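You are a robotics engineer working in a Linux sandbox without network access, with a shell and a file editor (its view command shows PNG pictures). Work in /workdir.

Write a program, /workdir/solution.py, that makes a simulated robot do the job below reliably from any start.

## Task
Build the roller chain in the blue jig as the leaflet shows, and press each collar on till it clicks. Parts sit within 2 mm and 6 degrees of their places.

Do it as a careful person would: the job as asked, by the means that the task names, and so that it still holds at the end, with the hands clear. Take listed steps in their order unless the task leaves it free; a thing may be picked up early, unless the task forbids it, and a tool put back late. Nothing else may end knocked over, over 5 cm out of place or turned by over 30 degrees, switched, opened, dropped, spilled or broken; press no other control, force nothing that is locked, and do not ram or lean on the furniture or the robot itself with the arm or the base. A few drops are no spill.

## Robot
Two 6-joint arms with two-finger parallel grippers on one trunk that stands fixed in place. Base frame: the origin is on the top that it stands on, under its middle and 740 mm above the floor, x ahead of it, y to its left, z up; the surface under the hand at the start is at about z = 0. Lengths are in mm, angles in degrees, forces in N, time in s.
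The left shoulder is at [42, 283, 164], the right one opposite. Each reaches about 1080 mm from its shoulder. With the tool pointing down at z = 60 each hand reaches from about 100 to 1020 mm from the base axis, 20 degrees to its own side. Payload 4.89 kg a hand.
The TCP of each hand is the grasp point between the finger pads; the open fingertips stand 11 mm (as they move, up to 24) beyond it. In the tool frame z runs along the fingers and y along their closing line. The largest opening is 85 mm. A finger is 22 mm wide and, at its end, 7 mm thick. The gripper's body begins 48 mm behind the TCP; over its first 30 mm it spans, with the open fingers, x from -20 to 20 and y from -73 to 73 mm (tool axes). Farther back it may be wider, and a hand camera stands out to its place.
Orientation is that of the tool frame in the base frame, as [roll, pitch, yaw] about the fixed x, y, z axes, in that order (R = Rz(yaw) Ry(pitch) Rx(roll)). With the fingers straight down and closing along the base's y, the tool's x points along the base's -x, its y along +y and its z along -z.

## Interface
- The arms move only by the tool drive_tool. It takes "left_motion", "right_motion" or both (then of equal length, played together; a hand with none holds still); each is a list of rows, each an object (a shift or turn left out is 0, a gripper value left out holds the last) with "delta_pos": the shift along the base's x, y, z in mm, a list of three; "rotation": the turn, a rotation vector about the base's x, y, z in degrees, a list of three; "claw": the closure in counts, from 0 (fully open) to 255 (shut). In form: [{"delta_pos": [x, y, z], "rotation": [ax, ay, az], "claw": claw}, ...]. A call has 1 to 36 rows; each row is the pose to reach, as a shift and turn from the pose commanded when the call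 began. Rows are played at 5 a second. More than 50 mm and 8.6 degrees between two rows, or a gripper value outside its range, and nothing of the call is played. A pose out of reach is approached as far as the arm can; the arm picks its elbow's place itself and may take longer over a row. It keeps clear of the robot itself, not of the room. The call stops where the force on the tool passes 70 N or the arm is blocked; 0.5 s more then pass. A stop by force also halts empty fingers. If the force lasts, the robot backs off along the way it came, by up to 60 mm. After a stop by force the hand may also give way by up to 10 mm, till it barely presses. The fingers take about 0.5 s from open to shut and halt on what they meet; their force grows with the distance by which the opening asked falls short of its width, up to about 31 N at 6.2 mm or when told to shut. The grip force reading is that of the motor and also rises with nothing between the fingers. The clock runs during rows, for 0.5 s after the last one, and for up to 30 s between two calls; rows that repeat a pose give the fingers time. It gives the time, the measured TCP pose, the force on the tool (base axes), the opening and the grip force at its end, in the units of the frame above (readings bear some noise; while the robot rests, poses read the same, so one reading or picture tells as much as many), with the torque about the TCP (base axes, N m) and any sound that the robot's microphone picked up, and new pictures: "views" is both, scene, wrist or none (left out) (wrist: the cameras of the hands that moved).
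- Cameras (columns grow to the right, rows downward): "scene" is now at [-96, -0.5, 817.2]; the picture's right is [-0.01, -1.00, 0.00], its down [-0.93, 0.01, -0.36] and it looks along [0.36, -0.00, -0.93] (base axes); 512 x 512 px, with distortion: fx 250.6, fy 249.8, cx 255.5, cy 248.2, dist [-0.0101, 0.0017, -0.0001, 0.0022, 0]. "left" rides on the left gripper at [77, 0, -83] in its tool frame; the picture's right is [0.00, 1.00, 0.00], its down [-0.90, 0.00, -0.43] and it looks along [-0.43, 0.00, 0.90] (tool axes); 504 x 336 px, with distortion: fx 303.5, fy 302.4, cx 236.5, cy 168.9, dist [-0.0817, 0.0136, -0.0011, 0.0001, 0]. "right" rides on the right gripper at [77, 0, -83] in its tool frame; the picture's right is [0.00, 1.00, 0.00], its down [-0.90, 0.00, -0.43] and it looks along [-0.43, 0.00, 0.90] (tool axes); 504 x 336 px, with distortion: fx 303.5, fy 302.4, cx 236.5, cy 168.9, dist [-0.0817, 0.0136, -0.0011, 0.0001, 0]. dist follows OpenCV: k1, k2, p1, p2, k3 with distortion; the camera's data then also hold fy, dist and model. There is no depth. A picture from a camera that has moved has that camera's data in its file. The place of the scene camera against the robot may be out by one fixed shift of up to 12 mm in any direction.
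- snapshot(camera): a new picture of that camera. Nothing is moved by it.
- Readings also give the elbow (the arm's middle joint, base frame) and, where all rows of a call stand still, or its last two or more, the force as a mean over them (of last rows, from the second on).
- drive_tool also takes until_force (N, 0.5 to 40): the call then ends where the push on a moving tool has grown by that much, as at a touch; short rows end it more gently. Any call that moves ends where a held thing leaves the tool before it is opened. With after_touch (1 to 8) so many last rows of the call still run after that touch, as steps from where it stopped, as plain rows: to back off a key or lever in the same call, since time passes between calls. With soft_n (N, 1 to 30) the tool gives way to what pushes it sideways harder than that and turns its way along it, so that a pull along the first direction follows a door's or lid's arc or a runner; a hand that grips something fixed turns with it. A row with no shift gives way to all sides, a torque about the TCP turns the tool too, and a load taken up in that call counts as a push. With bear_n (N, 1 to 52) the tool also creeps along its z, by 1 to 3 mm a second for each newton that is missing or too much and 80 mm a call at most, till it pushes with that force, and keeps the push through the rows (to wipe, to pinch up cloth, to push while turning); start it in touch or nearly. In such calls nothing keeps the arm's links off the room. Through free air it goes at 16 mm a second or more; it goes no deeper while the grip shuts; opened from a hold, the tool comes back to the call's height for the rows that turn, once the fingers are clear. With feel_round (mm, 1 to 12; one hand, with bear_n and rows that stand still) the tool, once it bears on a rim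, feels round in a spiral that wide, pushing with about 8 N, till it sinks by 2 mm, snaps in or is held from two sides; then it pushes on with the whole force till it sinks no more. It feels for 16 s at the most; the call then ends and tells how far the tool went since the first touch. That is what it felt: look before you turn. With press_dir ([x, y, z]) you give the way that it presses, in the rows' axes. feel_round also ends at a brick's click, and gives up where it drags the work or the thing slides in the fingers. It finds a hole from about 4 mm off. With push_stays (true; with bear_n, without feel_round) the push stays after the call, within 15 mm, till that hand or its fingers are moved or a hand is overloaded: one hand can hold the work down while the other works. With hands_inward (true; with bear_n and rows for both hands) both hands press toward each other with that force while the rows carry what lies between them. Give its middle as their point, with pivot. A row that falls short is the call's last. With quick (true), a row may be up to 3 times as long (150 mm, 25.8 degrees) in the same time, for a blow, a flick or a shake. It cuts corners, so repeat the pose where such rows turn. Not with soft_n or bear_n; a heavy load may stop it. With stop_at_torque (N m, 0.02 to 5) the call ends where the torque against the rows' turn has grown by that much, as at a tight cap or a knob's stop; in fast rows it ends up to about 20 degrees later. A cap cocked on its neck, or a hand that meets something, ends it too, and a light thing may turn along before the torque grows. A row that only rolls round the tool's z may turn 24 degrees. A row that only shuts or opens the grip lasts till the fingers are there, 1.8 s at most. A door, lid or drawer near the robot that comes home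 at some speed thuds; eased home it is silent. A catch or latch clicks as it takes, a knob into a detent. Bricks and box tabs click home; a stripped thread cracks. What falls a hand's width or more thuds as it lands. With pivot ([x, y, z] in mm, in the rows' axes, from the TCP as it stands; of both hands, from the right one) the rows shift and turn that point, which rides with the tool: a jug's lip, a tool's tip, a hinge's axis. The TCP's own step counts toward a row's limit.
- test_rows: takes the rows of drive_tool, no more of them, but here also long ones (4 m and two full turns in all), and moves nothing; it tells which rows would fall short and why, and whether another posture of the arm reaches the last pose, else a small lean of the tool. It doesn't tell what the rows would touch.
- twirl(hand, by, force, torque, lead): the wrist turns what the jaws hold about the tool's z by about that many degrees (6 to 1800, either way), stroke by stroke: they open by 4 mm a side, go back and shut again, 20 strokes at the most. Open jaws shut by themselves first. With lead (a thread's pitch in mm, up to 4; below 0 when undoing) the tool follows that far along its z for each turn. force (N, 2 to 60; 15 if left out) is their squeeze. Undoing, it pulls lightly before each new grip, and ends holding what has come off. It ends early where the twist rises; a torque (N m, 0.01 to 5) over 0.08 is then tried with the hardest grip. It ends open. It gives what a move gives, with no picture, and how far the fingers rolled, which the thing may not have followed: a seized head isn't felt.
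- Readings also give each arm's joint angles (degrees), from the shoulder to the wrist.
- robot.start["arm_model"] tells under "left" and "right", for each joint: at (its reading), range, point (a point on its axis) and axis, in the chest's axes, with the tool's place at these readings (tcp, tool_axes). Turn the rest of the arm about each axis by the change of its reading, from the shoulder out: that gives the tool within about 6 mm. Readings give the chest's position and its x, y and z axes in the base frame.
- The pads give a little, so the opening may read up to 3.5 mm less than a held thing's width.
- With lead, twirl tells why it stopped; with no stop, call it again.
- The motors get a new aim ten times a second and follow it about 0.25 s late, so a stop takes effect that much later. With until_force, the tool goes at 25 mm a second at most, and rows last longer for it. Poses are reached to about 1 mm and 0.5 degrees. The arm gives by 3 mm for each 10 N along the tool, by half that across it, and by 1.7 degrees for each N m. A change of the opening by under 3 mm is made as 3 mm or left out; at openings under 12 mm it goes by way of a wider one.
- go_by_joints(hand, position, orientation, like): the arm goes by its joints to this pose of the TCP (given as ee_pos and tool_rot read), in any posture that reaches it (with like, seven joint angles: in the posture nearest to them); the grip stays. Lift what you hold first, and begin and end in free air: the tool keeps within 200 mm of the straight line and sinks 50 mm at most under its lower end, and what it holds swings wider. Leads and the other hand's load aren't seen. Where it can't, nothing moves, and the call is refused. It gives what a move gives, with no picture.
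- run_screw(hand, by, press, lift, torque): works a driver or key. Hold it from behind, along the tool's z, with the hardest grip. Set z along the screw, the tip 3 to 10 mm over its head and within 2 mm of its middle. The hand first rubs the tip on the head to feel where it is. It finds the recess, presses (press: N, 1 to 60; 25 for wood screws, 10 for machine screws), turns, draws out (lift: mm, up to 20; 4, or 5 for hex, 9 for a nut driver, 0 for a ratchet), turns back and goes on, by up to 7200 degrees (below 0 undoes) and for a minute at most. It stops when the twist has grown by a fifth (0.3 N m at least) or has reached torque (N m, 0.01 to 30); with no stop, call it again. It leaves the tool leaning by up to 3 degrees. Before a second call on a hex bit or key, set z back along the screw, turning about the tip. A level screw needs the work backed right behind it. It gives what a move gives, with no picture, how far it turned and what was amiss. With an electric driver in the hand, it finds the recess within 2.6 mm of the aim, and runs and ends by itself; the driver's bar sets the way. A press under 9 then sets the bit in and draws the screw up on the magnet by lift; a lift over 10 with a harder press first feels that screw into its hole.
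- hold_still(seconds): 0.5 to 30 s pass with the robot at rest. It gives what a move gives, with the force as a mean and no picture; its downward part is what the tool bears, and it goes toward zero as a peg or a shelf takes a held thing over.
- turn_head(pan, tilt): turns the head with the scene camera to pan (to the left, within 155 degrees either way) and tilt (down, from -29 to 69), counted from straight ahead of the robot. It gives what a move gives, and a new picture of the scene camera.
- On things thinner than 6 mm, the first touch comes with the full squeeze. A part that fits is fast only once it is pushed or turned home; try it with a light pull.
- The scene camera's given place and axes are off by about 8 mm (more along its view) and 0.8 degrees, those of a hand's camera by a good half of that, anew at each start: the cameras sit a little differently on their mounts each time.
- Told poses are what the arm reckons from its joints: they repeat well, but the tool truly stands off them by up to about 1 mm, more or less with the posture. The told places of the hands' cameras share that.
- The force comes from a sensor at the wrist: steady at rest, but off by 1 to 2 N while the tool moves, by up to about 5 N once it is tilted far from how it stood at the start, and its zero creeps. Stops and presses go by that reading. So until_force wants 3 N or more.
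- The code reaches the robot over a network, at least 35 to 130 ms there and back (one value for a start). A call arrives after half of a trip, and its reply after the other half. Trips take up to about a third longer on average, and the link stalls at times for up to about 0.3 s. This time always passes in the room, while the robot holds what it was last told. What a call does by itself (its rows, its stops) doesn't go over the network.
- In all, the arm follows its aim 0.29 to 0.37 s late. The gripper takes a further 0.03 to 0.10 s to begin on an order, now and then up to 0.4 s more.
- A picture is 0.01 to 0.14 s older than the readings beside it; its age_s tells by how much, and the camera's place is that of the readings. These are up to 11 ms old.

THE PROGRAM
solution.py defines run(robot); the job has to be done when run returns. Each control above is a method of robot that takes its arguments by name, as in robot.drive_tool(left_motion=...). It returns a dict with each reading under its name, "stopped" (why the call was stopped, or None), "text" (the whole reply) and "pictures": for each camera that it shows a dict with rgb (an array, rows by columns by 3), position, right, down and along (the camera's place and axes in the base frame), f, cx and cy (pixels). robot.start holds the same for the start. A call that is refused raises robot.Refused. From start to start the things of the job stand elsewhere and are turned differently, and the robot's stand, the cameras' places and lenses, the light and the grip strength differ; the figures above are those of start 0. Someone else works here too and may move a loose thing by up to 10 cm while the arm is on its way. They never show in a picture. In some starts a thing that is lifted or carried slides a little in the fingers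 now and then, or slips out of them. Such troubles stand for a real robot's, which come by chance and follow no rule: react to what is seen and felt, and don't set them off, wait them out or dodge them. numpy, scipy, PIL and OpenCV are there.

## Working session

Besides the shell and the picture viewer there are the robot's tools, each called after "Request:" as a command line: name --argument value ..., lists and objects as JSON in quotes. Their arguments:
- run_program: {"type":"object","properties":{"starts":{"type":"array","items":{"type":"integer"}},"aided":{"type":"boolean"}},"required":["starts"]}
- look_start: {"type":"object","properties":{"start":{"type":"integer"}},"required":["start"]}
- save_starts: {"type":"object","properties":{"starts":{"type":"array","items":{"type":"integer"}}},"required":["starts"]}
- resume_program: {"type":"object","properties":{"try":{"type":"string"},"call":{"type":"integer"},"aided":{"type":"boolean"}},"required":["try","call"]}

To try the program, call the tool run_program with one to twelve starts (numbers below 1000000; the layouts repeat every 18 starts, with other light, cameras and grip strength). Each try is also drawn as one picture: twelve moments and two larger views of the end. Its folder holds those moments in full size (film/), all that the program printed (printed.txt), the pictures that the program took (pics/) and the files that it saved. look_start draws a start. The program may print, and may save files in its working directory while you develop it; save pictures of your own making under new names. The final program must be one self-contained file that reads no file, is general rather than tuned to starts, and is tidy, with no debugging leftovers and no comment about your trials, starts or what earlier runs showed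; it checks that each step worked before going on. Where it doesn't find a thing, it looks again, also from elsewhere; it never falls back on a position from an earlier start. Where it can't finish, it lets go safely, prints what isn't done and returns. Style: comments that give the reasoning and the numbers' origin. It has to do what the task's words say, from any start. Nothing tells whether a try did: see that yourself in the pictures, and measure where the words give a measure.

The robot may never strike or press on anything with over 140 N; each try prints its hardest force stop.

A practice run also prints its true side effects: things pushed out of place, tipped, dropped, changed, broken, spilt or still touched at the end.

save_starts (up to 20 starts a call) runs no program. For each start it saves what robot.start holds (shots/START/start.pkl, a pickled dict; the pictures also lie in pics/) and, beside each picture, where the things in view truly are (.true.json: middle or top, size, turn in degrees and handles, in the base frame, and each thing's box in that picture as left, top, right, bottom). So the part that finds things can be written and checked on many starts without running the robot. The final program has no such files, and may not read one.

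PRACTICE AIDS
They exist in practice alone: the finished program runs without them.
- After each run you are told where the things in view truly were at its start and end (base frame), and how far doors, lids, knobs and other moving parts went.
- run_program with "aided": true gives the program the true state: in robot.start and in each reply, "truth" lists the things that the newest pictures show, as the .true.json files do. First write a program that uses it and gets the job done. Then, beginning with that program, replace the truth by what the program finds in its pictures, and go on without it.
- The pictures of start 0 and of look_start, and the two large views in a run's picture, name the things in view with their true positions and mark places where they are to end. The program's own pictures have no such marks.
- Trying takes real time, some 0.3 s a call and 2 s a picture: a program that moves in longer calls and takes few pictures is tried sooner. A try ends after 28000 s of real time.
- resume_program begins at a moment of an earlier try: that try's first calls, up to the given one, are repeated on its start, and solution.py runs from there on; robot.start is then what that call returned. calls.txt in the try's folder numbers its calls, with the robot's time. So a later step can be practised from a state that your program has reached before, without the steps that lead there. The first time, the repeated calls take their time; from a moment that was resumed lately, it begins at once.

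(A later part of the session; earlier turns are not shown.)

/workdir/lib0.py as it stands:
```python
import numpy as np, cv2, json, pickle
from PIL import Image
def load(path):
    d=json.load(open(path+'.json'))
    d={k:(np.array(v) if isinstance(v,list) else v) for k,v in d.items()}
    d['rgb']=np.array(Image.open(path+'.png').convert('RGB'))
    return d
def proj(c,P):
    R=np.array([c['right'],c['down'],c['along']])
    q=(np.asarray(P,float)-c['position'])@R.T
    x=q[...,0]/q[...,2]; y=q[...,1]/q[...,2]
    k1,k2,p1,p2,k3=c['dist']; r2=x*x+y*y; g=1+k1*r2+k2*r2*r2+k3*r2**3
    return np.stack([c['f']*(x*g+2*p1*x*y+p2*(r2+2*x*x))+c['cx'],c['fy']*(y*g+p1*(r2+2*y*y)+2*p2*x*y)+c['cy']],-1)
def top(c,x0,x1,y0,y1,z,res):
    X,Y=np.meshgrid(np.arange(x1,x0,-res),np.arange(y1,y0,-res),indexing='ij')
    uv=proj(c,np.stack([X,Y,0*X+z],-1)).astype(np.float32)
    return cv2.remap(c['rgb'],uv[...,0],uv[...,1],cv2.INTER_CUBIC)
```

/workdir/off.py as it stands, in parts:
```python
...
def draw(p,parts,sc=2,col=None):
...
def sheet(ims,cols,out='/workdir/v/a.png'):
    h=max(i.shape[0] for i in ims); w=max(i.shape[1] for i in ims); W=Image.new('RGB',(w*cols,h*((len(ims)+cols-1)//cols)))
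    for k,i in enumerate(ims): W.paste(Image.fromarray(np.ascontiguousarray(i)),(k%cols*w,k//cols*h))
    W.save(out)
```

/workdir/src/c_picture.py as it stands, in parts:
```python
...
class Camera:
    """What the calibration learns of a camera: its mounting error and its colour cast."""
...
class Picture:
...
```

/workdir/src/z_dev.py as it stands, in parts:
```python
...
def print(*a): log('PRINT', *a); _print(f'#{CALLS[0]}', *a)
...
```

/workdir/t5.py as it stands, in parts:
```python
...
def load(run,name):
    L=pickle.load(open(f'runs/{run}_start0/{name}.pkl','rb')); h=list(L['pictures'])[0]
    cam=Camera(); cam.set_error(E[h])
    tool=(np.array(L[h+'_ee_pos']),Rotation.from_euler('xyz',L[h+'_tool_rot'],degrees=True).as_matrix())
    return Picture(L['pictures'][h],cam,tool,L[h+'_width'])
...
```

```bash
cd /workdir && sed -n 140,420p runs/008_start3/log.txt | cut -c1-190 | grep -v "look_at.*->" | grep -v "^#[0-9]* measure" | head -230
```

```text
   #86 t221 r n14 [99.0, -19.5, 640.4] y65 w31.2   
   #87 t226 l n20 [301.2, -379.3, 189.3] y90 w31.6   
   #88 t227 l n1 [301.5, -379.2, 189.6] y90 w31.6   PIC
   #89 t230 l n7 [302.5, -379.9, 85.8] y90 w31.6   PIC
   #90 t232 l n3 [302.7, -379.8, 80.8] y90 w31.6   
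   #91 t234 l n10 [302.7, -379.3, 40.9] y90 w31.6 F[-0.3, -0.1, 0.1]  
   #92 t236 l n4 [302.7, -379.3, 41.1] y90 w18.4   
#92 take (plate[301.9, -379.6, 18.2] y90 l0 s0.97, plate[50.0, 0.0, 16.2] y0 l0 s1.00) -> (plate[0.3, 0.0, 22.9] y-0 l180 s0.98, G(left [302.3, -379.7, 40.8, 90.0, 0.0] o31 c0 E))
   #93 t237 l n14 [299.6, -356.8, 92.7] y90 w0.0  TOUCH PIC stopped in row 4 (left hand): the held thing left the tool; the commanded pose is now the measured one
#93 insert (plate[0.3, 0.0, 22.9] y-0 l180 s0.98, plate[50.0, 0.0, 16.2] y0 l0 s1.00, 31) RAISED Slipped('the part slipped out of the fingers')
PRINT Trying again, as the part slipped out of the fingers.
   #94 t239 l n3 [299.5, -356.6, 103.1] y90 w0.0   
   #95 t240 l n5 [259.4, -380.0, 220.0] y90 w85.2   PIC
#95 choose (plate[50.0, 0.0, 16.2] y0 l0 s1.00) -> plate[304.6, -381.4, 18.2] y88 l0 s0.99
   #96 t243 l n4 [304.6, -381.3, 190.2] y88 w30.8   PIC
   #97 t245 l n7 [304.6, -381.6, 86.1] y88 w30.8   PIC
   #98 t247 l n3 [304.7, -381.4, 81.0] y88 w30.8   
   #99 t250 l n10 [304.5, -381.6, 41.5] y88 w30.8 F[-0.1, -0.5, 0.4]  
   #100 t252 l n4 [304.5, -381.6, 41.6] y88 w18.4   
#100 take (plate[304.6, -381.4, 18.2] y88 l0 s0.99, plate[50.0, 0.0, 16.2] y0 l0 s1.00) -> (plate[-0.5, 0.0, 23.5] y-180 l180 s0.98, G(left [304.5, -381.1, 40.8, 88.1, 0.0] o31 c0 E))
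   #101 t253 l n14 [297.3, -326.5, 93.6] y88 w0.0  TOUCH PIC stopped in row 5 (left hand): the held thing left the tool; the commanded pose is now the measured one
#101 insert (plate[-0.5, 0.0, 23.5] y-180 l180 s0.98, plate[50.0, 0.0, 16.2] y0 l0 s1.00, 31) RAISED Slipped('the part slipped out of the fingers')
PRINT Trying again, as the part slipped out of the fingers.
   #102 t254 l n3 [297.3, -326.4, 103.0] y88 w0.0   
   #103 t256 l n5 [329.8, -379.8, 219.9] y90 w84.8   PIC
#103 choose (plate[50.0, 0.0, 16.2] y0 l0 s1.00) -> plate[320.0, -389.3, 18.2] y79 l0 s0.99
   #104 t259 l n4 [319.7, -389.0, 189.5] y79 w31.2   PIC
   #105 t262 l n7 [320.0, -388.6, 85.8] y79 w31.2   PIC
   #106 t264 l n3 [320.1, -388.3, 80.3] y79 w31.2   
   #107 t267 l n10 [320.0, -388.6, 41.2] y79 w31.2 F[0.2, -0.5, 0.6]  
   #108 t268 l n4 [319.9, -388.7, 41.0] y79 w18.4   
#108 take (plate[320.0, -389.3, 18.2] y79 l0 s0.99, plate[50.0, 0.0, 16.2] y0 l0 s1.00) -> (plate[0.1, 0.0, 22.9] y180 l180 s0.94, G(left [319.9, -388.8, 40.8, 78.7, 0.0] o31 c0 E))
   #109 t272 l n14 [265.2, -89.4, 92.9] y90 w18.4   PIC
#109 in_hand (plate[0.1, 0.0, 22.9] y180 l180 s0.94) -> (plate[-0.0, 0.2, 22.9] y180 l180 s0.83, False)
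   #110 t273 l n3 [265.2, -89.5, 85.0] y90 w18.4   
   #111 t277 l n18 [265.4, -89.6, 39.1] y90 w18.4 F[-0.3, -0.7, 1.0] TOUCH 
   #112 t279 l n4 [265.5, -89.6, 39.0] y90 w31.2   
   #113 t280 l n4 [265.6, -89.7, 93.3] y90 w31.2   PIC
#113 insert (plate[0.1, 0.0, 22.9] y180 l180 s0.94, plate[50.0, 0.0, 16.2] y0 l0 s1.00, 31) -> True
#113 sits (plate[50.0, 0.0, 16.2] y0 l0 s1.00) -> True
#113 choose (link[-100.0, 0.0, 28.4] y0 l0 s1.00) -> link[362.2, -4.7, 10.2] y-1 l0 s0.99
   #114 t284 l n14 [362.1, -4.3, 189.7] y-1 w31.2   PIC
   #115 t286 l n7 [362.5, -4.2, 86.3] y-1 w31.2   PIC
   #116 t288 l n3 [362.7, -4.5, 66.1] y-1 w31.2   
   #117 t291 l n10 [363.0, -4.6, 26.0] y-1 w31.2 F[-0.2, -0.8, 0.7]  
   #118 t293 l n4 [363.0, -4.5, 26.1] y-1 w18.4   
#118 take (link[362.2, -4.7, 10.2] y-1 l0 s0.99, link[-100.0, 0.0, 28.4] y0 l0 s1.00) -> (link[0.2, 0.0, 15.9] y0 l180 s0.90, G(left [362.8, -4.5, 26.3, 359.1, 0.0] o31 c1 E))
   #119 t297 l n17 [264.8, -240.3, 93.3] y-90 w18.4   PIC
#119 in_hand (link[0.2, 0.0, 15.9] y0 l180 s0.90) -> (link[0.8, -0.1, 16.1] y0 l179 s0.68, False)
   #120 t298 l n3 [264.7, -240.1, 85.4] y-90 w18.4   
   #121 t302 l n17 [265.5, -240.0, 44.3] y-90 w18.4 F[0.3, -1.0, 0.6] TOUCH 
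   #122 t304 l n4 [265.4, -240.0, 44.3] y-90 w30.8   
   #123 t305 l n4 [265.5, -240.5, 93.3] y-90 w30.8   PIC
#123 insert (link[0.2, 0.0, 15.9] y0 l180 s0.90, link[-100.0, 0.0, 28.4] y0 l0 s1.00, 31) -> True
#123 sits (link[-100.0, 0.0, 28.4] y0 l0 s1.00) -> True
#123 choose (link[0.0, 0.0, 28.4] y0 l0 s1.00) -> link[176.8, -251.6, 10.2] y45 l0 s0.96
   #124 t308 l n8 [176.7, -251.9, 190.1] y-135 w30.8   PIC
   #125 t310 l n7 [177.1, -250.8, 85.7] y-135 w30.8   PIC
   #126 t312 l n3 [177.0, -251.0, 66.5] y-135 w30.8   
   #127 t315 l n10 [176.7, -251.1, 26.2] y-135 w30.8 F[-0.6, -0.3, 0.7]  
   #128 t316 l n4 [176.6, -251.1, 26.5] y-135 w18.0   
#128 take (link[176.8, -251.6, 10.2] y45 l0 s0.96, link[0.0, 0.0, 28.4] y0 l0 s1.00) -> (link[0.3, 0.0, 16.3] y0 l180 s0.90, G(left [176.8, -251.0, 26.3, 225.3, 0.0] o31 c1 E))
   #129 t319 l n11 [265.2, -139.8, 94.6] y-90 w18.0   PIC
#129 in_hand (link[0.3, 0.0, 16.3] y0 l180 s0.90) -> (link[0.3, -0.1, 16.3] y0 l178 s0.65, False)
   #130 t321 l n3 [265.3, -140.4, 86.0] y-90 w18.0   
   #131 t325 l n17 [265.5, -140.8, 44.5] y-90 w18.0 F[-0.4, -0.4, 0.9] TOUCH 
   #132 t326 l n4 [265.5, -140.8, 44.5] y-90 w31.2   
   #133 t328 l n4 [265.1, -140.3, 93.2] y-90 w31.2   PIC
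#133 insert (link[0.3, 0.0, 16.3] y0 l180 s0.90, link[0.0, 0.0, 28.4] y0 l0 s1.00, 31) -> True
#133 sits (link[0.0, 0.0, 28.4] y0 l0 s1.00) -> True
#133 choose (link[100.0, 0.0, 28.4] y0 l0 s1.00) -> link[383.1, -94.3, 10.2] y127 l0 s0.88
   #134 t330 l n7 [382.8, -94.2, 189.9] y-53 w31.2   PIC
   #135 t333 l n7 [382.7, -94.2, 86.1] y-53 w31.2   PIC
   #136 t335 l n3 [383.2, -94.3, 66.3] y-53 w31.2   
   #137 t337 l n10 [383.2, -94.5, 26.3] y-53 w31.2 F[0.1, -0.3, 0.1]  
   #138 t339 l n4 [383.1, -94.4, 26.5] y-53 w18.0   
#138 take (link[383.1, -94.3, 10.2] y127 l0 s0.88, link[100.0, 0.0, 28.4] y0 l0 s1.00) -> (link[0.1, 0.0, 16.3] y-180 l180 s0.88, G(left [383.1, -94.3, 26.3, -53.1, 0.0] o31 c1 E))
   #139 t342 l n10 [265.1, -39.6, 94.3] y-90 w18.0   PIC
#139 in_hand (link[0.1, 0.0, 16.3] y-180 l180 s0.88) -> (link[0.3, -0.1, 16.4] y-180 l179 s0.63, False)
   #140 t343 l n3 [265.0, -40.0, 85.8] y-90 w18.0   
   #141 t347 l n17 [265.1, -40.2, 44.6] y-90 w18.0 F[-0.2, -0.3, 0.8] TOUCH 
   #142 t349 l n4 [265.1, -40.2, 44.6] y-90 w31.2   
   #143 t350 l n4 [265.0, -40.0, 92.6] y-90 w31.2   PIC
#143 insert (link[0.1, 0.0, 16.3] y-180 l180 s0.88, link[100.0, 0.0, 28.4] y0 l0 s1.00, 31) -> True
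#143 sits (link[100.0, 0.0, 28.4] y0 l0 s1.00) -> True
#143 choose (plate[-50.0, 0.0, 40.4] y0 l0 s1.00) -> plate[258.5, -379.2, 18.2] y90 l0 s0.90
   #144 t353 l n10 [258.3, -379.3, 189.5] y-90 w31.2   PIC
   #145 t356 l n7 [258.7, -379.4, 86.1] y-90 w31.2   PIC
   #146 t358 l n3 [258.6, -379.5, 80.8] y-90 w31.2   
   #147 t360 l n10 [258.8, -379.4, 40.9] y-90 w31.2 F[-0.7, 0.1, 0.4]  
   #148 t362 l n4 [258.8, -379.4, 41.0] y-90 w18.4   
#148 take (plate[258.5, -379.2, 18.2] y90 l0 s0.90, plate[-50.0, 0.0, 40.4] y0 l0 s1.00) -> (plate[-0.0, 0.0, 22.9] y180 l180 s0.90, G(left [258.5, -379.4, 40.8, -90.1, 0.0] o31 c0 E))
   #149 t365 l n11 [265.4, -189.3, 93.1] y-90 w18.4   PIC
#149 in_hand (plate[-0.0, 0.0, 22.9] y180 l180 s0.90) -> (plate[-0.8, -0.3, 22.8] y-180 l180 s0.83, False)
   #150 t366 l n3 [265.2, -189.6, 84.1] y-90 w18.4   
   #151 t369 l n10 [265.6, -190.0, 62.7] y-90 w18.4 F[-0.4, 1.1, 4.1]  
   #152 t371 l n4 [265.7, -190.1, 61.4] y-90 w31.2   
   #153 t372 l n3 [265.4, -189.8, 92.7] y-90 w31.2   PIC
#153 insert (plate[-0.0, 0.0, 22.9] y180 l180 s0.90, plate[-50.0, 0.0, 40.4] y0 l0 s1.00, 31) -> True
#153 sits (plate[-50.0, 0.0, 40.4] y0 l0 s1.00) -> True
#153 choose (plate[50.0, 0.0, 40.4] y0 l0 s1.00) -> plate[214.4, -379.3, 18.2] y-90 l0 s0.93
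   #154 t374 l n7 [214.9, -352.3, 189.8] y-90 w31.2   PIC
   #155 t377 l n7 [214.3, -352.1, 86.1] y-90 w31.2   PIC
   #156 t379 l n3 [214.4, -352.0, 81.2] y-90 w31.2   
   #157 t381 l n10 [214.6, -352.2, 41.6] y-90 w31.2 F[0.0, -0.4, 0.4]  
   #158 t383 l n4 [214.5, -352.2, 41.7] y-90 w24.0   
#158 take (plate[214.4, -379.3, 18.2] y-90 l0 s0.93, plate[50.0, 0.0, 40.4] y0 l0 s1.00) -> (plate[-25.2, 0.0, 25.8] y0 l175 s0.87, G(left [214.6, -352.5, 41.2, 269.8, -5.0] o33 c147 rough))
   #159 t386 l n14 [372.4, -224.8, 39.7] y-90 w24.0   
   #160 t389 l n11 [372.6, -224.9, 25.5] y-90 w24.0 F[-0.1, 0.0, 0.9] TOUCH 
   #161 t390 l n4 [372.6, -224.9, 25.5] y-90 w32.8   
   #162 t392 l n4 [372.4, -224.8, 103.3] y-90 w32.8   
#162 set_aside (plate[-25.2, 0.0, 25.8] y0 l175 s0.87, 33) -> None
#162 choose (plate[50.0, 0.0, 40.4] y0 l0 s1.00) -> plate[372.0, -252.0, 2.2] y90 l0 s1.00
   #163 t393 l n5 [371.3, -251.8, 190.2] y-90 w32.8   PIC
   #164 t396 l n7 [371.8, -251.2, 85.8] y-90 w32.8   PIC
   #165 t398 l n3 [371.8, -251.3, 65.0] y-90 w32.8   
   #166 t401 l n10 [372.0, -251.3, 25.1] y-90 w32.8 F[0.3, 0.0, 0.2]  
   #167 t402 l n4 [372.0, -251.3, 25.3] y-90 w18.4   
#167 take (plate[372.0, -252.0, 2.2] y90 l0 s1.00, plate[50.0, 0.0, 40.4] y0 l0 s1.00) -> (plate[-0.6, 0.0, 23.2] y0 l180 s0.91, G(left [372.3, -251.9, 24.8, 270.2, 0.0] o31 c0 E))
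   #168 t405 l n11 [264.6, -88.9, 93.6] y-90 w18.4   PIC
#168 in_hand (plate[-0.6, 0.0, 23.2] y0 l180 s0.91) -> (plate[-0.9, -0.1, 23.1] y-0 l180 s0.80, False)
   #169 t406 l n3 [264.6, -89.0, 85.5] y-90 w18.4   
   #170 t409 l n10 [264.8, -89.2, 63.0] y-90 w18.4 F[-0.2, -0.4, 2.5]  
   #171 t411 l n4 [264.7, -89.0, 61.8] y-90 w31.2   
   #172 t412 l n3 [264.8, -89.3, 92.8] y-90 w31.2   PIC
#172 insert (plate[-0.6, 0.0, 23.2] y0 l180 s0.91, plate[50.0, 0.0, 40.4] y0 l0 s1.00, 31) -> True
#172 sits (plate[50.0, 0.0, 40.4] y0 l0 s1.00) -> True
#172 choose (collar[-75.0, 0.0, 46.9] y0 l0 s1.00) -> collar[176.6, -113.8, 8.5] y0 l0 s1.00
   #173 t415 l n5 [176.4, -113.9, 190.2] y-90 w26.4   PIC
   #174 t418 l n7 [173.9, -105.9, 85.8] y-90 w26.4   PIC
   #175 t420 l n3 [173.9, -107.0, 65.6] y-90 w26.4   
   #176 t422 l n10 [174.0, -107.4, 26.1] y-90 w26.4 F[0.2, -0.1, 0.2]  
   #177 t424 l n4 [174.0, -107.5, 26.2] y-90 w16.8   
#177 take (collar[176.6, -113.8, 8.5] y0 l0 s1.00, collar[-75.0, 0.0, 46.9] y0 l0 s1.00) -> (collar[0.4, 0.0, 21.7] y90 l180 s0.96, G(left [174.0, -107.1, 26.1, 270.0, 0.0] o27.0 c0 E))
   #178 t427 l n10 [265.9, -215.2, 93.9] y-90 w16.8   PIC
#178 in_hand (collar[0.4, 0.0, 21.7] y90 l180 s0.96) -> (collar[-0.4, 0.2, 21.8] y90 l179 s0.83, False)
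   #179 t428 l n3 [265.9, -215.5, 85.5] y-90 w16.8   
   #180 t430 l n9 [266.1, -215.7, 69.3] y-90 w16.8 F[-0.6, -0.1, 1.2] TOUCH 
   #181 t432 l n4 [266.0, -215.7, 69.3] y-90 w26.8   
   #182 t433 l n3 [265.8, -215.5, 92.8] y-90 w26.8   PIC
#182 insert (collar[0.4, 0.0, 21.7] y90 l180 s0.96, collar[-75.0, 0.0, 46.9] y0 l0 s1.00, 27.00) -> True
#182 sits (collar[-75.0, 0.0, 46.9] y0 l0 s1.00) -> True
   #183 t435 l n3 [265.3, -214.7, 85.5] y-90 w10.8   
   #184 t439 l n18 [265.5, -215.2, 76.1] y-90 w10.8 F[-0.8, 0.4, 2.6] TOUCH  heard: snap
   #185 t440 l n3 [265.4, -215.1, 92.2] y-90 w10.8   
#185 press (collar[-75.0, 0.0, 46.9] y0 l0 s1.00) -> None
#185 choose (collar[-25.0, 0.0, 46.9] y0 l0 s1.00) -> collar[198.7, -169.6, 8.5] y0 l0 s1.00
   #186 t443 l n5 [198.8, -170.3, 189.3] y-90 w26.8   PIC
   #187 t446 l n7 [199.2, -170.6, 85.3] y-90 w26.8   PIC
   #188 t448 l n3 [199.0, -172.1, 65.5] y-90 w26.8   
   #189 t450 l n10 [199.4, -172.5, 25.3] y-90 w26.8 F[-0.3, -0.6, 0.5]  
   #190 t452 l n4 [199.4, -172.5, 25.3] y-90 w16.8   
#190 take (collar[198.7, -169.6, 8.5] y0 l0 s1.00, collar[-25.0, 0.0, 46.9] y0 l0 s1.00) -> (collar[0.2, 0.0, 20.8] y90 l180 s0.95, G(left [198.9, -172.3, 26.1, 270.0, 0.0] o27.0 c0 E))
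   #191 t454 l n7 [265.6, -165.0, 92.8] y-90 w16.8   PIC
#191 in_hand (collar[0.2, 0.0, 20.8] y90 l180 s0.95) -> (collar[-0.0, -0.3, 20.9] y90 l180 s0.82, False)
   #192 t456 l n3 [265.5, -165.0, 83.9] y-90 w16.8   
   #193 t458 l n9 [265.5, -165.7, 68.6] y-90 w16.8 F[-0.8, -0.2, 2.0] TOUCH 
   #194 t459 l n4 [265.5, -165.7, 68.6] y-90 w26.8   
   #195 t461 l n3 [265.6, -165.5, 92.8] y-90 w26.8   PIC
#195 insert (collar[0.2, 0.0, 20.8] y90 l180 s0.95, collar[-25.0, 0.0, 46.9] y0 l0 s1.00, 27.00) -> True
#195 sits (collar[-25.0, 0.0, 46.9] y0 l0 s1.00) -> True
   #196 t462 l n3 [265.3, -164.6, 85.5] y-90 w10.8   
   #197 t466 l n18 [266.0, -165.6, 75.4] y-90 w11.2 F[-2.4, 4.0, 29.6]   heard: snap
   #198 t468 l n3 [265.2, -164.3, 92.9] y-90 w10.8   
#198 press (collar[-25.0, 0.0, 46.9] y0 l0 s1.00) -> None
#198 choose (collar[25.0, 0.0, 46.9] y0 l0 s1.00) -> collar[417.8, 169.9, 8.5] y0 l0 s0.95
   #199 t472 l n11 [417.7, 165.0, 190.0] y-90 w26.8   PIC
   #200 t474 l n7 [421.7, 170.5, 85.6] y-90 w26.8   PIC
#200 look_at (collar[421.9, 175.8, 8.5] y0 l0 s1.00, G(left [421.9, 170.8, 30.1, 270.0, 0.0] o27.0 c114 rough), 86.00) RAISED Trouble("the collar isn't where it was")
#200 take (collar[417.8, 169.9, 8.5] y0 l0 s0.95, collar[25.0, 0.0, 46.9] y0 l0 s1.00) RAISED Trouble("the collar isn't where it was")
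PRINT Trying again, as the collar isn't where it was.
   #201 t476 l n3 [421.6, 170.5, 102.4] y-90 w26.8   
#201 choose (collar[25.0, 0.0, 46.9] y0 l0 s1.00) -> collar[91.5, -27.6, 8.5] y0 l0 s1.00
   #202 t481 l n16 [91.6, -27.3, 189.8] y165 w26.8   PIC
   #203 t484 l n7 [92.0, -28.4, 86.5] y165 w26.8   PIC
   #204 t489 l n20 [101.4, -32.6, 92.9] y-67 w26.8   
   #205 t490 l n3 [92.2, -31.7, 92.6] y-60 w26.8   
   #206 t492 l n3 [92.3, -31.6, 66.1] y-60 w26.8   
   #207 t494 l n10 [92.4, -32.4, 25.8] y-60 w26.8 F[-0.2, -0.2, 0.7]  
   #208 t496 l n4 [92.4, -32.4, 25.7] y-60 w16.8   
#208 take (collar[91.5, -27.6, 8.5] y0 l0 s1.00, collar[25.0, 0.0, 46.9] y0 l0 s1.00) -> (collar[5.6, 0.0, 21.2] y120 l180 s0.93, G(left [92.1, -31.9, 26.1, 300.0, 0.0] o27.0 c86 E))
   #209 t499 l n11 [267.9, -119.5, 93.8] y-60 w16.8   PIC
#209 in_hand (collar[5.6, 0.0, 21.2] y120 l180 s0.93) -> (collar[6.0, 0.2, 21.3] y120 l178 s0.88, False)
   #210 t500 l n3 [268.0, -119.4, 85.6] y-60 w16.8   
   #211 t503 l n9 [268.1, -119.7, 69.1] y-60 w16.8 F[0.3, -0.5, 1.5] TOUCH 
   #212 t504 l n4 [268.1, -119.7, 69.1] y-60 w26.8   
   #213 t505 l n3 [267.9, -119.6, 92.7] y-60 w26.8   PIC
#213 insert (collar[5.6, 0.0, 21.2] y120 l180 s0.93, collar[25.0, 0.0, 46.9] y0 l0 s1.00, 27.00) -> True
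#213 sits (collar[25.0, 0.0, 46.9] y0 l0 s1.00) -> True
   #214 t507 l n3 [265.1, -114.8, 85.8] y-60 w10.8   
   #215 t511 l n18 [265.8, -116.0, 75.8] y-60 w10.8 F[-0.5, 0.0, 3.3] TOUCH  heard: snap
   #216 t512 l n3 [265.5, -116.1, 92.5] y-60 w10.8   
#216 press (collar[25.0, 0.0, 46.9] y0 l0 s1.00) -> None
#216 choose (collar[75.0, 0.0, 46.9] y0 l0 s1.00) -> collar[93.5, -40.3, 8.5] y0 l0 s0.92
   #217 t517 l n18 [93.7, -40.4, 189.8] y-180 w26.8   PIC
#217 look_at (collar[93.5, -40.3, 8.5] y0 l0 s0.92, G(left [93.5, -40.3, 30.1, 180.0, 0.0] o27.0 c84 rough), 190) RAISED Trouble("the collar isn't where it was")
#217 take (collar[93.5, -40.3, 8.5] y0 l0 s0.92, collar[75.0, 0.0, 46.9] y0 l0 s1.00) RAISED Trouble("the collar isn't where it was")
PRINT Trying again, as the collar isn't where it was.
   #218 t519 l n3 [93.7, -40.4, 189.7] y-180 w26.8   
   #219 t520 l n3 [120.1, -59.8, 219.4] y-180 w84.8   PIC
   #220 t524 l n11 [459.9, 132.0, 219.6] y-180 w84.8   PIC
#220 choose (collar[75.0, 0.0, 46.9] y0 l0 s1.00) -> collar[424.1, 175.7, 8.5] y0 l0 s1.00
   #221 t529 l n14 [423.8, 170.7, 189.2] y-90 w26.4   PIC
   #222 t532 l n7 [422.1, 170.6, 85.3] y-90 w26.4   PIC
#222 look_at (collar[421.8, 175.7, 8.5] y0 l0 s0.91, G(left [421.8, 170.7, 30.1, 270.0, 0.0] o27.0 c114 rough), 86.00) RAISED Trouble("the collar isn't where it was")
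#222 take (collar[424.1, 175.7, 8.5] y0 l0 s1.00, collar[75.0, 0.0, 46.9] y0 l0 s1.00) RAISED Trouble("the collar isn't where it was")
PRINT Trying again, as the collar isn't where it was.
   #223 t534 l n3 [421.4, 170.6, 102.6] y-90 w26.4   
   #224 t536 l n5 [459.7, 196.4, 219.1] y-90 w85.2   PIC
#224 choose (collar[75.0, 0.0, 46.9] y0 l0 s1.00) -> collar[422.7, 175.5, 8.5] y0 l0 s0.99
   #225 t539 l n4 [422.8, 169.8, 190.5] y-90 w26.4   PIC
   #226 t542 l n7 [421.7, 169.7, 86.1] y-90 w26.4   PIC
#226 look_at (collar[421.6, 175.7, 8.5] y0 l0 s1.00, G(left [421.6, 170.7, 30.1, 270.0, 0.0] o27.0 c114 rough), 86.00) RAISED Trouble("the collar isn't where it was")
#226 take (collar[422.7, 175.5, 8.5] y0 l0 s0.99, collar[75.0, 0.0, 46.9] y0 l0 s1.00) RAISED Trouble("the collar isn't where it was")
PRINT Trying again, as the collar isn't where it was.
   #227 t544 l n3 [421.3, 170.0, 103.0] y-90 w26.4   
   #228 t547 l n8 [400.3, 196.4, 220.1] y-135 w85.2   PIC
#228 choose (collar[75.0, 0.0, 46.9] y0 l0 s1.00) -> collar[423.0, 176.4, 8.5] y0 l0 s0.92
   #229 t550 l n8 [422.6, 171.7, 190.4] y-90 w26.4   PIC
   #230 t553 l n7 [421.6, 171.2, 86.6] y-90 w26.4   PIC
#230 look_at (collar[421.4, 175.7, 8.5] y0 l0 s1.00, G(left [421.4, 170.7, 30.1, 270.0, 0.0] o27.0 c114 rough), 86.00) RAISED Trouble("the collar isn't where it was")
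#230 take (collar[423.0, 176.4, 8.5] y0 l0 s0.92, collar[75.0, 0.0, 46.9] y0 l0 s1.00) RAISED Trouble("the collar isn't where it was")
PRINT Trying again, as the collar isn't where it was.
   #231 t555 l n3 [421.6, 171.3, 103.5] y-90 w26.4   
   #232 t558 l n8 [399.9, 196.4, 220.8] y-45 w85.2   PIC
#232 choose (collar[75.0, 0.0, 46.9] y0 l0 s1.00) -> collar[420.9, 175.8, 8.5] y0 l0 s1.00
   #233 t562 l n8 [421.0, 171.3, 190.2] y-90 w26.4   PIC
   #234 t565 l n7 [421.9, 171.0, 86.4] y-90 w26.4   PIC
#234 look_at (collar[421.6, 175.6, 8.5] y0 l0 s0.95, G(left [421.6, 170.6, 30.1, 270.0, 0.0] o27.0 c114 rough), 86.00) RAISED Trouble("the collar isn't where it was")
#234 take (collar[420.9, 175.8, 8.5] y0 l0 s1.00, collar[75.0, 0.0, 46.9] y0 l0 s1.00) RAISED Trouble("the collar isn't where it was")
```

```bash
cd /workdir && cat >> off.py <<'EOF'
def cpic(run,n,hand=None):
    D=pickle.load(open(f'/workdir/runs/{run}/c{n:03d}.pkl','rb')); L=D['L']
    hand=hand or [h for h in L['pictures']][0]
    cam=Camera()
    if hand in D['cams']: cam.__dict__.update(D['cams'][hand])
    if hand=='scene': return Picture(L['pictures'][hand],cam),L
    tool=(np.array(L[hand+'_ee_pos'],float),Rotation.from_euler('xyz',L[hand+'_tool_rot'],degrees=True).as_matrix())
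    return Picture(L['pictures'][hand],cam,tool,L[hand+'_width']),L
def lab(im,t):
    im=np.ascontiguousarray(im); cv2.putText(im,str(t),(4,14),0,.5,(255,255,0)); return im
EOF
cat > t.py <<'EOF'
from off import *
ims=[]
for n in (55,93,101,199,200,217):
    p,L=cpic('008_start3',n); ims.append(lab(draw(p,[],1),n))
    if n in(93,200): print([ (t['name'],t.get('middle') or t.get('top'),t.get('size')) for t in L['truth'] if 'collar' in t['name'] or 'plate' in t['name']])
sheet(ims,2)
EOF
python3 t.py
```

```text
[('outer plate', None, [74.0, 24.0, 4.0]), ('outer plate', None, [74.0, 24.0, 4.0]), ('outer plate', None, [74.0, 24.0, 4.0]), ('outer plate', None, [74.0, 24.0, 4.0]), ('collar', None, [17.0, 17.0, 9.0]), ('collar', None, [17.0, 17.0, 9.0]), ('plate rest', None, [84.0, 176.0, 16.0])]
[('outer plate', None, [74.0, 24.0, 4.0]), ('outer plate', None, [74.0, 24.0, 4.0]), ('outer plate', None, [74.0, 24.0, 4.0]), ('outer plate', None, [74.0, 24.0, 4.0]), ('collar', None, [17.0, 17.0, 9.0]), ('collar', None, [17.0, 17.0, 9.0]), ('collar', None, [17.0, 17.0, 9.0])]
```

View /workdir/v/a.png

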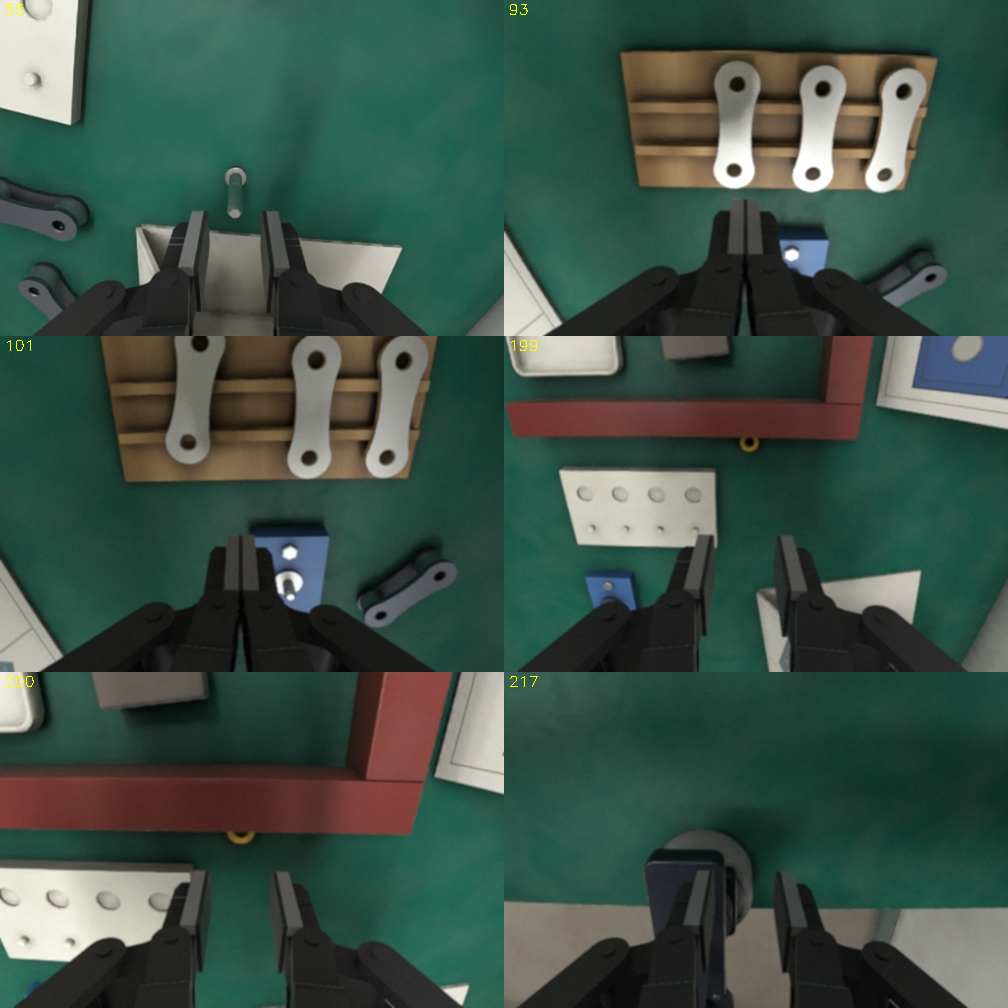

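```bash
cd /workdir && grep -n -B7 -A3 "RAISED" runs/008_start0/log.txt | cut -c1-200 | grep -v "look_at.*->" | head -90; grep -h "insert" -B4 runs/008_start0/log.txt | grep " F\[" | cut -c1-100
```

```text
15-   #15 t48 r n5 [265.2, -70.2, 110.3] y0 w85.1   PIC
16-   #16 t50 r n6 [264.6, 90.0, 110.1] y0 w85.1   PIC
17-   #17 t53 r n14 [265.2, 0.2, 109.7] y90 w85.1   PIC
18-   #18 t58 r n20 [265.3, -33.5, 109.8] y-60 w85.1   
19-   #19 t60 r n6 [264.9, -39.8, 109.4] y-90 w85.1   PIC
20-#19 calibrate  -> (([264.7, -39.6, 0.0], [[-0.0, -1.0, 0.0], [1.0, -0.0, 0.0], [0.0, 0.0, 1.0]]), 0.99)
21-   #20 t67 r n12 [260.1, -348.1, 219.9] y-90 w85.1   PIC
22:#20 choose (pin[-75.0, 0.0, 32.3] y0 l0 s1.00) RAISED Trouble('there is no free way')
23-PRINT Trying again, as there is no free way.
24-   #21 t70 r n3 [260.2, -348.1, 220.0] y-90 w85.1   
25:#21 choose (pin[-75.0, 0.0, 32.3] y0 l0 s1.00) RAISED Trouble('there is no free way')
26-PRINT Trying again, as there is no free way.
27-   #22 t72 r n3 [260.2, -348.1, 220.0] y-90 w85.1   
28-   #23 t77 r n19 [329.4, 291.8, 219.8] y-90 w85.1   PIC
29-   #24 t80 r n7 [119.6, 292.1, 220.0] y-90 w85.1   PIC
30:#24 choose (pin[-75.0, 0.0, 32.3] y0 l0 s1.00) RAISED Trouble('there is no free way')
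31-PRINT Trying again, as there is no free way.
32-   #25 t85 r n3 [119.8, 292.1, 220.0] y-90 w85.1   
33-   #26 t89 r n18 [459.6, -283.9, 220.0] y-90 w85.1   PIC
--
148-#89 measure  -> link[181.5, -2.6, 10.1] y-48 l0 s0.92
149-   #90 t230 r n3 [181.8, -2.9, 66.3] y-48 w31.2   
150-   #91 t232 r n10 [181.8, -2.6, 26.6] y-48 w31.2 F[0.2, -0.3, 0.0]  
151-   #92 t234 r n4 [181.8, -2.7, 26.9] y-48 w18.1   
152-#92 take (link[181.9, -2.6, 10.1] y-48 l0 s0.95, link[-100.0, 0.0, 28.4] y0 l0 s1.00) -> (link[0.3, 0.0, 16.7] y-180 l180 s0.92, G(right [181.5, -2.6, 26.3, -47.7, 0.0] o31 c1 E))
153-   #93 t235 r n11 [194.3, -24.4, 94.8] y-54 w0.0  TOUCH PIC stopped in row 5 (right hand): the held thing left the tool; the commanded pose is now the measured one
154:#93 insert (link[0.3, 0.0, 16.7] y-180 l180 s0.92, link[-100.0, 0.0, 28.4] y0 l0 s1.00, 31) RAISED Slipped('the part slipped out of the fingers')
155-PRINT Trying again, as the part slipped out of the fingers.
156-   #94 t236 r n3 [194.1, -24.6, 102.9] y-54 w0.0   
157-   #95 t238 r n5 [190.0, 36.2, 219.6] y-45 w85.1   PIC
--
300-   #178 t428 l n7 [177.2, 166.7, 86.0] y-90 w26.8   PIC
302-#178 measure  -> collar[177.0, 165.3, 4.5] y0 l0 s0.99
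303-   #179 t430 l n3 [176.8, 165.6, 66.0] y-90 w26.8   
304-   #180 t433 l n10 [176.9, 165.7, 26.0] y-90 w26.8 F[-0.2, -0.2, 0.1]  
305-   #181 t434 l n4 [176.9, 165.7, 26.0] y-90 w0.0   
306-   #182 t436 l n4 [176.9, 165.8, 26.0] y-90 w26.8   
307:#182 take (collar[179.1, 166.7, 8.5] y0 l0 s1.00, collar[25.0, 0.0, 46.9] y0 l0 s1.00) RAISED Trouble('the fingers closed to 0 mm, not 17')
308-PRINT Trying again, as the fingers closed to 0 mm, not 17.
309-   #183 t438 l n4 [177.0, 165.4, 102.4] y-90 w26.8   
310-#183 choose (collar[25.0, 0.0, 46.9] y0 l0 s1.00) -> collar[177.0, 165.3, 4.5] y0 l0 s0.99
311-   #184 t440 l n6 [176.5, 165.6, 189.6] y-60 w26.8   PIC
312:#184 look_at (collar[177.0, 165.3, 4.5] y0 l0 s0.99, G(left [177.0, 165.3, 26.1, 300.0, 0.0] o27.0 c1 E), 190) RAISED Trouble("the collar isn't where it was")
313:#184 take (collar[177.0, 165.3, 4.5] y0 l0 s0.99, collar[25.0, 0.0, 46.9] y0 l0 s1.00) RAISED Trouble("the collar isn't where it was")
314-PRINT Trying again, as the collar isn't where it was.
315-   #185 t442 l n3 [176.6, 165.5, 189.6] y-60 w26.8   
316-#185 choose (collar[25.0, 0.0, 46.9] y0 l0 s1.00) -> collar[437.5, 261.3, 8.5] y0 l0 s1.00
   #35 t110 r n6 [265.3, -114.5, 60.6] y-120 w8.0 F[0.2, -0.8, 0.0] TOUCH 
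   #45 t129 r n6 [264.9, -64.3, 58.1] y-120 w8.0 F[0.3, -0.5, 0.7] TOUCH 
   #55 t150 r n6 [265.4, -14.3, 60.5] y-120 w8.0 F[-0.1, -0.7, -0.5] TOUCH 
   #65 t171 r n6 [264.5, 35.4, 58.3] y-90 w8.0 F[0.4, -0.6, 0.7] TOUCH 
   #75 t195 r n18 [265.1, -89.1, 39.2] y-90 w18.4 F[0.1, -0.3, 0.3] TOUCH 
   #85 t220 r n18 [264.4, 10.4, 38.8] y-90 w18.4 F[0.2, -0.7, 0.6] TOUCH 
   #91 t232 r n10 [181.8, -2.6, 26.6] y-48 w31.2 F[0.2, -0.3, 0.0]  
   #103 t257 r n17 [265.3, -139.1, 44.7] y-90 w18.1 F[0.1, -0.4, 0.1] TOUCH 
   #117 t294 l n17 [264.9, -39.5, 44.2] y-90 w18.1 F[-0.6, 0.2, 3.1]  
   #127 t318 l n17 [264.6, 60.2, 44.4] y-90 w18.1 F[-0.1, -0.4, -0.5] TOUCH 
   #137 t340 l n10 [265.5, -91.1, 62.9] y-90 w18.4 F[-0.7, 0.4, 0.0] TOUCH 
   #147 t361 l n10 [265.0, 10.7, 63.0] y-90 w18.4 F[-0.4, -0.4, 0.4] TOUCH 
   #158 t385 l n9 [265.0, -115.5, 69.6] y-90 w16.7 F[-1.0, 0.5, 1.3] TOUCH 
   #171 t413 l n9 [265.3, -65.1, 68.4] y-90 w16.7 F[-0.7, 0.6, 0.3] TOUCH 
   #193 t461 l n9 [265.5, -15.6, 69.5] y-90 w16.7 F[-0.6, 0.3, 1.6] TOUCH 
   #209 t502 r n9 [264.4, 35.6, 69.9] y0 w16.3 F[0.4, -0.7, 1.0] TOUCH 
```

```bash
cd /workdir && cat data.py | head -40; python3 - <<'EOF'
import pickle
L=pickle.load(open('/workdir/runs/008_start3/c055.pkl','rb'))['L']
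for t in L['truth']: print(t)
L=pickle.load(open('/workdir/runs/008_start3/c003.pkl','rb'))['L']
for t in L['truth']:
    if 'lea' in t['name'] or 'inst' in t['name']: print(t)
print(set(t['name'] for t in L['truth']))
EOF
```

```text
import json,glob,numpy as np
# true places by layout (start % 18), from the practice reports
PIN={0:[(357,-19),(429,165),(338,-141),(56,125)],1:[(310,125),(152,23),(185,-86)],2:[(333,9),(413,-40),(390,24),(135,48)],3:[(491,52),(326,-172),(387,-198),(155,-29)],
5:[(202,-115),(165,-142),(472,61),(197,100)],6:[(355,-145),(330,-109),(367,-75),(151,187)],7:[(303,261),(181,139),(191,268),(370,-83)],8:[(183,-94),(388,109),(405,268),(166,186)],
9:[(310,-119),(391,4)],11:[(317,-145),(93,-43),(154,-18),(498,12)],13:[(125,86),(402,198)],14:[(91,192),(415,249),(179,-54)],17:[(423,179),(162,-64),(393,-39)]}
COL={0:[(402,-65,5),(440,259,5),(237,144,5),(177,165,5)],1:[(315,-175,8),(201,-146,5),(361,-17,5)],2:[(200,95,5),(197,-27,5),(344,131,5),(499,212,5)],3:[(199,-173,5),(422,175,5),(174,-107,5),(89,-27,5)],
5:[(269,-129,19),(263,-216,19),(344,176,5),(334,-196,5)],6:[(463,210,5),(204,232,5),(269,-32,19),(148,-37,5)],7:[(358,192,17),(421,255,5),(326,-83,5),(192,-137,5)],8:[(394,61,5),(96,100,5),(193,79,5),(279,237,17)],
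9:[(142,-121,5),(271,-84,19),(141,-21,5)],11:[(233,-353,8),(263,-155,19),(174,-211,5),(240,-265,19)],13:[(333,222,17),(367,90,5),(321,6,5)],14:[(256,-123,19),(392,-24,5),(345,37,5),(120,-37,5)],17:[(304,-5,8),(298,239,17),(154,-6,5)]}
def things(s,name):
    T={}
    for c in ['scene','left','right']:
        for t in json.load(open(f'/workdir/shots/{s%18}/pics/000_{c}.true.json'))['things']:
            if t['name']==name: T[tuple(t['centre'])]=t
    return list(T.values())
{'name': 'chain pin', 'centre': [491.0, 52.0, 22.0], 'size': [14.0, 14.0, 44.0], 'yaw': 0.0, 'tilt': 0, 'foot_top_z': [0.0, 44.0]}
{'name': 'outer plate', 'centre': [214.0, -380.0, 18.0], 'size': [74.0, 24.0, 4.0], 'yaw': -90.0, 'tilt': 0, 'foot_top_z': [16.0, 20.0]}
{'name': 'chain pin', 'centre': [265.0, -215.0, 32.0], 'size': [14.0, 14.0, 44.0], 'yaw': 80.0, 'tilt': 0, 'foot_top_z': [10.0, 54.0]}
{'name': 'outer plate', 'centre': [258.0, -380.0, 18.0], 'size': [74.0, 24.0, 4.0], 'yaw': -90.0, 'tilt': 0, 'foot_top_z': [16.0, 20.0]}
{'name': 'chain pin', 'centre': [265.0, -165.0, 32.0], 'size': [14.0, 14.0, 44.0], 'yaw': -88.0, 'tilt': 0, 'foot_top_z': [10.0, 54.0]}
{'name': 'outer plate', 'centre': [302.0, -380.0, 18.0], 'size': [74.0, 24.0, 4.0], 'yaw': -90.0, 'tilt': 0, 'foot_top_z': [16.0, 20.0]}
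{'name': 'outer plate', 'centre': [346.0, -380.0, 18.0], 'size': [74.0, 24.0, 4.0], 'yaw': -90.0, 'tilt': 0, 'foot_top_z': [16.0, 20.0]}
{'name': 'roller link', 'centre': [383.0, -94.0, 10.0], 'size': [74.0, 24.0, 20.0], 'yaw': -53.0, 'tilt': 0, 'foot_top_z': [0.0, 20.0]}
{'name': 'roller link', 'centre': [177.0, -251.0, 10.0], 'size': [74.0, 24.0, 20.0], 'yaw': 45.0, 'tilt': 0, 'foot_top_z': [0.0, 20.0]}
{'name': 'roller link', 'centre': [363.0, -5.0, 10.0], 'size': [74.0, 24.0, 20.0], 'yaw': -1.0, 'tilt': 0, 'foot_top_z': [0.0, 20.0]}
{'name': 'collar', 'centre': [199.0, -173.0, 5.0], 'size': [17.0, 17.0, 9.0], 'yaw': 83.0, 'tilt': 0, 'foot_top_z': [0.0, 9.0]}
{'name': 'collar', 'centre': [89.0, -27.0, 5.0], 'size': [17.0, 17.0, 9.0], 'yaw': -116.0, 'tilt': 0, 'foot_top_z': [0.0, 9.0]}
{'name': 'collar', 'centre': [174.0, -107.0, 5.0], 'size': [17.0, 17.0, 9.0], 'yaw': 71.0, 'tilt': 0, 'foot_top_z': [0.0, 9.0]}
{'name': 'white pin board', 'centre': [315.0, 105.0, 9.0], 'size': [84.0, 150.0, 17.0], 'yaw': -90.0, 'tilt': 0, 'foot_top_z': [0.0, 17.0]}
{'name': 'leaflet', 'centre': [564.0, -195.0, 133.0], 'size': [420.0, 193.0, 265.0], 'yaw': -81.0, 'tilt': 0, 'foot_top_z': [0.0, 265.0]}
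{'name': 'sanding pad', 'centre': [375.0, 285.0, 13.0], 'corners': [[347.0, 321.0, 13.0], [355.0, 244.0, 13.0], [403.0, 249.0, 12.0], [395.0, 327.0, 13.0]], 'top_z': 25.0}
{'roller link', 'collar', 'outer plate', 'chain pin'}
```

```bash
cd /workdir && ls runs/008_start3 | grep -v "^c[0-9]"; sed -n 54,68p runs/008_start3/calls.txt | cut -c1-400; ls runs/008_start3/film
```

```text
cal.pkl
calls.txt
film
film.png
log.txt
pics
printed.txt
solution.py
54 143.5 s drive_tool
55 146.7 s drive_tool
56 149.2 s drive_tool
57 150.9 s drive_tool
58 152.2 s drive_tool
59 154.6 s drive_tool
60 157.7 s drive_tool
61 160.1 s drive_tool
62 162.1 s drive_tool
63 163.4 s drive_tool
64 167.1 s drive_tool
65 170.2 s drive_tool
66 172.6 s drive_tool
67 175.2 s drive_tool
68 176.9 s drive_tool
00_0s.png
01_22s.png
02_61s.png
03_86s.png
04_112s.png
05_155s.png
06_192s.png
07_267s.png
08_337s.png
09_420s.png
10_583s.png
11_623s.png
```

```bash
cd /workdir && cat > t.py <<'EOF'
from off import *
ims=[]
for n in (54,59,60,64):
    p,L=cpic('008_start3',n); ims.append(lab(draw(p,[],1),n))
sheet(ims,2)
EOF
python3 t.py
```

```text
(no output)
```

View /workdir/v/a.png

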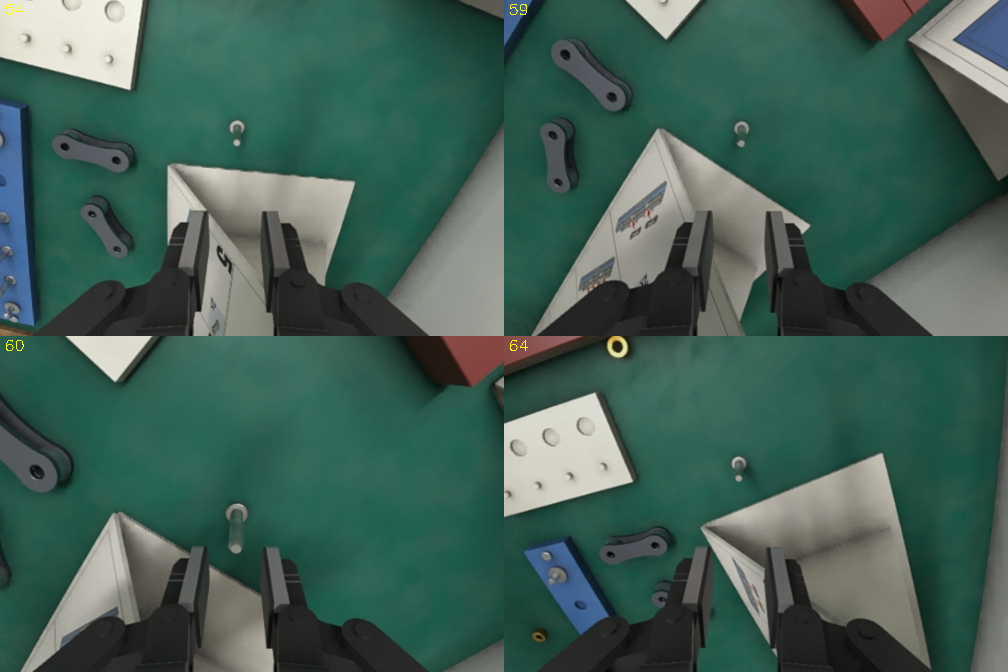

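```bash
cd /workdir && cat > solution.py <<'EOF'
def run(robot):
    for k in range(9):
        L=robot.drive_tool(right_motion=[{"delta_pos":[0,0,-3]}]+[{"delta_pos":[0,0,-3]}]*3,views="none")
        print(L['right_ee_pos'],L['right_wrist_force'],L['right_wrist_torque'],L['stopped'])
        if abs(L['right_wrist_force'][2])+abs(L['right_wrist_force'][1])>8: break
    print(L['right_joint angles'])
    robot.snapshot(camera='scene'); robot.snapshot(camera='right')
EOF
```

```text
(no output)
```

Request:
resume_program --try "008_start3" --call 56

```text
start 3: the program ran to its end; ended at 163 s after 11 calls; force stops 0; side effects: ch leaflet is still touched; picture: runs/009_start3/film.png
truly, at the start (base frame, mm): chain pin middle [491.0, 52.0, 22.0], turned 0.0 degrees; chain pin middle [326.0, -172.0, 22.0], turned 95.0 degrees; outer plate middle [258.0, -380.0, 18.0], turned -90.0 degrees; chain pin middle [387.0, -198.0, 22.0], turned -119.0 degrees; outer plate middle [302.0, -380.0, 18.0], turned -90.0 degrees; outer plate middle [346.0, -380.0, 18.0], turned -90.0 degrees; roller link middle [383.0, -94.0, 10.0], turned -53.0 degrees; roller link middle [177.0, -251.0, 10.0], turned 45.0 degrees; roller link middle [363.0, -5.0, 10.0], turned -1.0 degrees; collar middle [422.0, 175.0, 5.0], turned -50.0 degrees; leaflet middle [564.0, -195.0, 133.0], turned -81.0 degrees; white pin board middle [315.0, 105.0, 9.0], turned -90.0 degrees; plate rest middle [280.0, -380.0, 8.0], turned -90.0 degrees; sanding pad middle [375.0, 285.0, 13.0]; dish middle [268.0, 290.0, 8.0], turned -90.0 degrees
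truly, at the end (base frame, mm): chain pin middle [491.0, 52.0, 22.0], turned 0.0 degrees; chain pin middle [265.0, -165.0, 32.0], turned -88.0 degrees; roller link middle [383.0, -94.0, 10.0], turned -53.0 degrees; roller link middle [177.0, -251.0, 10.0], turned 45.0 degrees; roller link middle [363.0, -5.0, 10.0], turned -1.0 degrees; collar middle [422.0, 175.0, 5.0], turned -50.0 degrees; white pin board middle [315.0, 105.0, 9.0], turned -90.0 degrees; sanding pad middle [375.0, 285.0, 13.0]; leaflet middle [564.0, -195.0, 133.0], turned -81.0 degrees; dish middle [268.0, 290.0, 8.0], turned -90.0 degrees; case lid middle [375.0, 405.0, 17.0], turned -90.0 degrees; leaflet middle [629.0, 420.0, 133.0], turned -90.0 degrees
[489.3, 56.5, 85.0] [0.0, 0.5, 0.2] [-0.05, 0.01, 0.01] None
[489.4, 56.5, 82.5] [0.2, 0.2, 0.0] [-0.01, 0.02, 0.01] None
[489.5, 56.7, 79.7] [0.3, 0.3, 0.3] [-0.02, 0.05, 0.0] None
[489.5, 56.9, 76.4] [0.3, 0.0, -0.1] [0.03, 0.05, 0.01] None
[489.6, 56.6, 73.3] [-0.1, -0.2, 0.2] [0.04, -0.02, 0.0] None
[489.6, 56.7, 70.5] [0.2, 0.4, 0.4] [-0.04, 0.03, 0.0] None
[489.4, 56.9, 67.3] [-0.5, 0.9, 0.1] [-0.11, -0.06, 0.0] None
[489.5, 56.9, 64.5] [-0.5, 0.8, 0.6] [-0.08, -0.06, 0.02] None
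[489.3, 56.9, 61.4] [-0.5, 0.7, 0.2] [-0.04, -0.05, 0.01] None
[36.1, 29.7, 0.0, 96.1, 125.6, 90.3, 111.1]
```

```bash
cd /workdir && ls runs/009_start3 runs/009_start3/film runs/009_start3/pics; python3 -c "
from PIL import Image
im=Image.open('runs/009_start3/film.png'); print(im.size)
w,h=im.size
im.crop((0,h-w//2*3//4-10,w,h)).save('v/a.png')"
```

```text
runs/009_start3:
calls.txt
film
film.png
pics
printed.txt
solution.py

runs/009_start3/film:
00_0s.png
01_14s.png
02_37s.png
03_49s.png
04_61s.png
05_73s.png
06_92s.png
07_105s.png
08_119s.png
09_132s.png
10_155s.png
11_163s.png

runs/009_start3/pics:
090_scene.json
090_scene.png
091_right.json
091_right.png
(1280, 1000)
```

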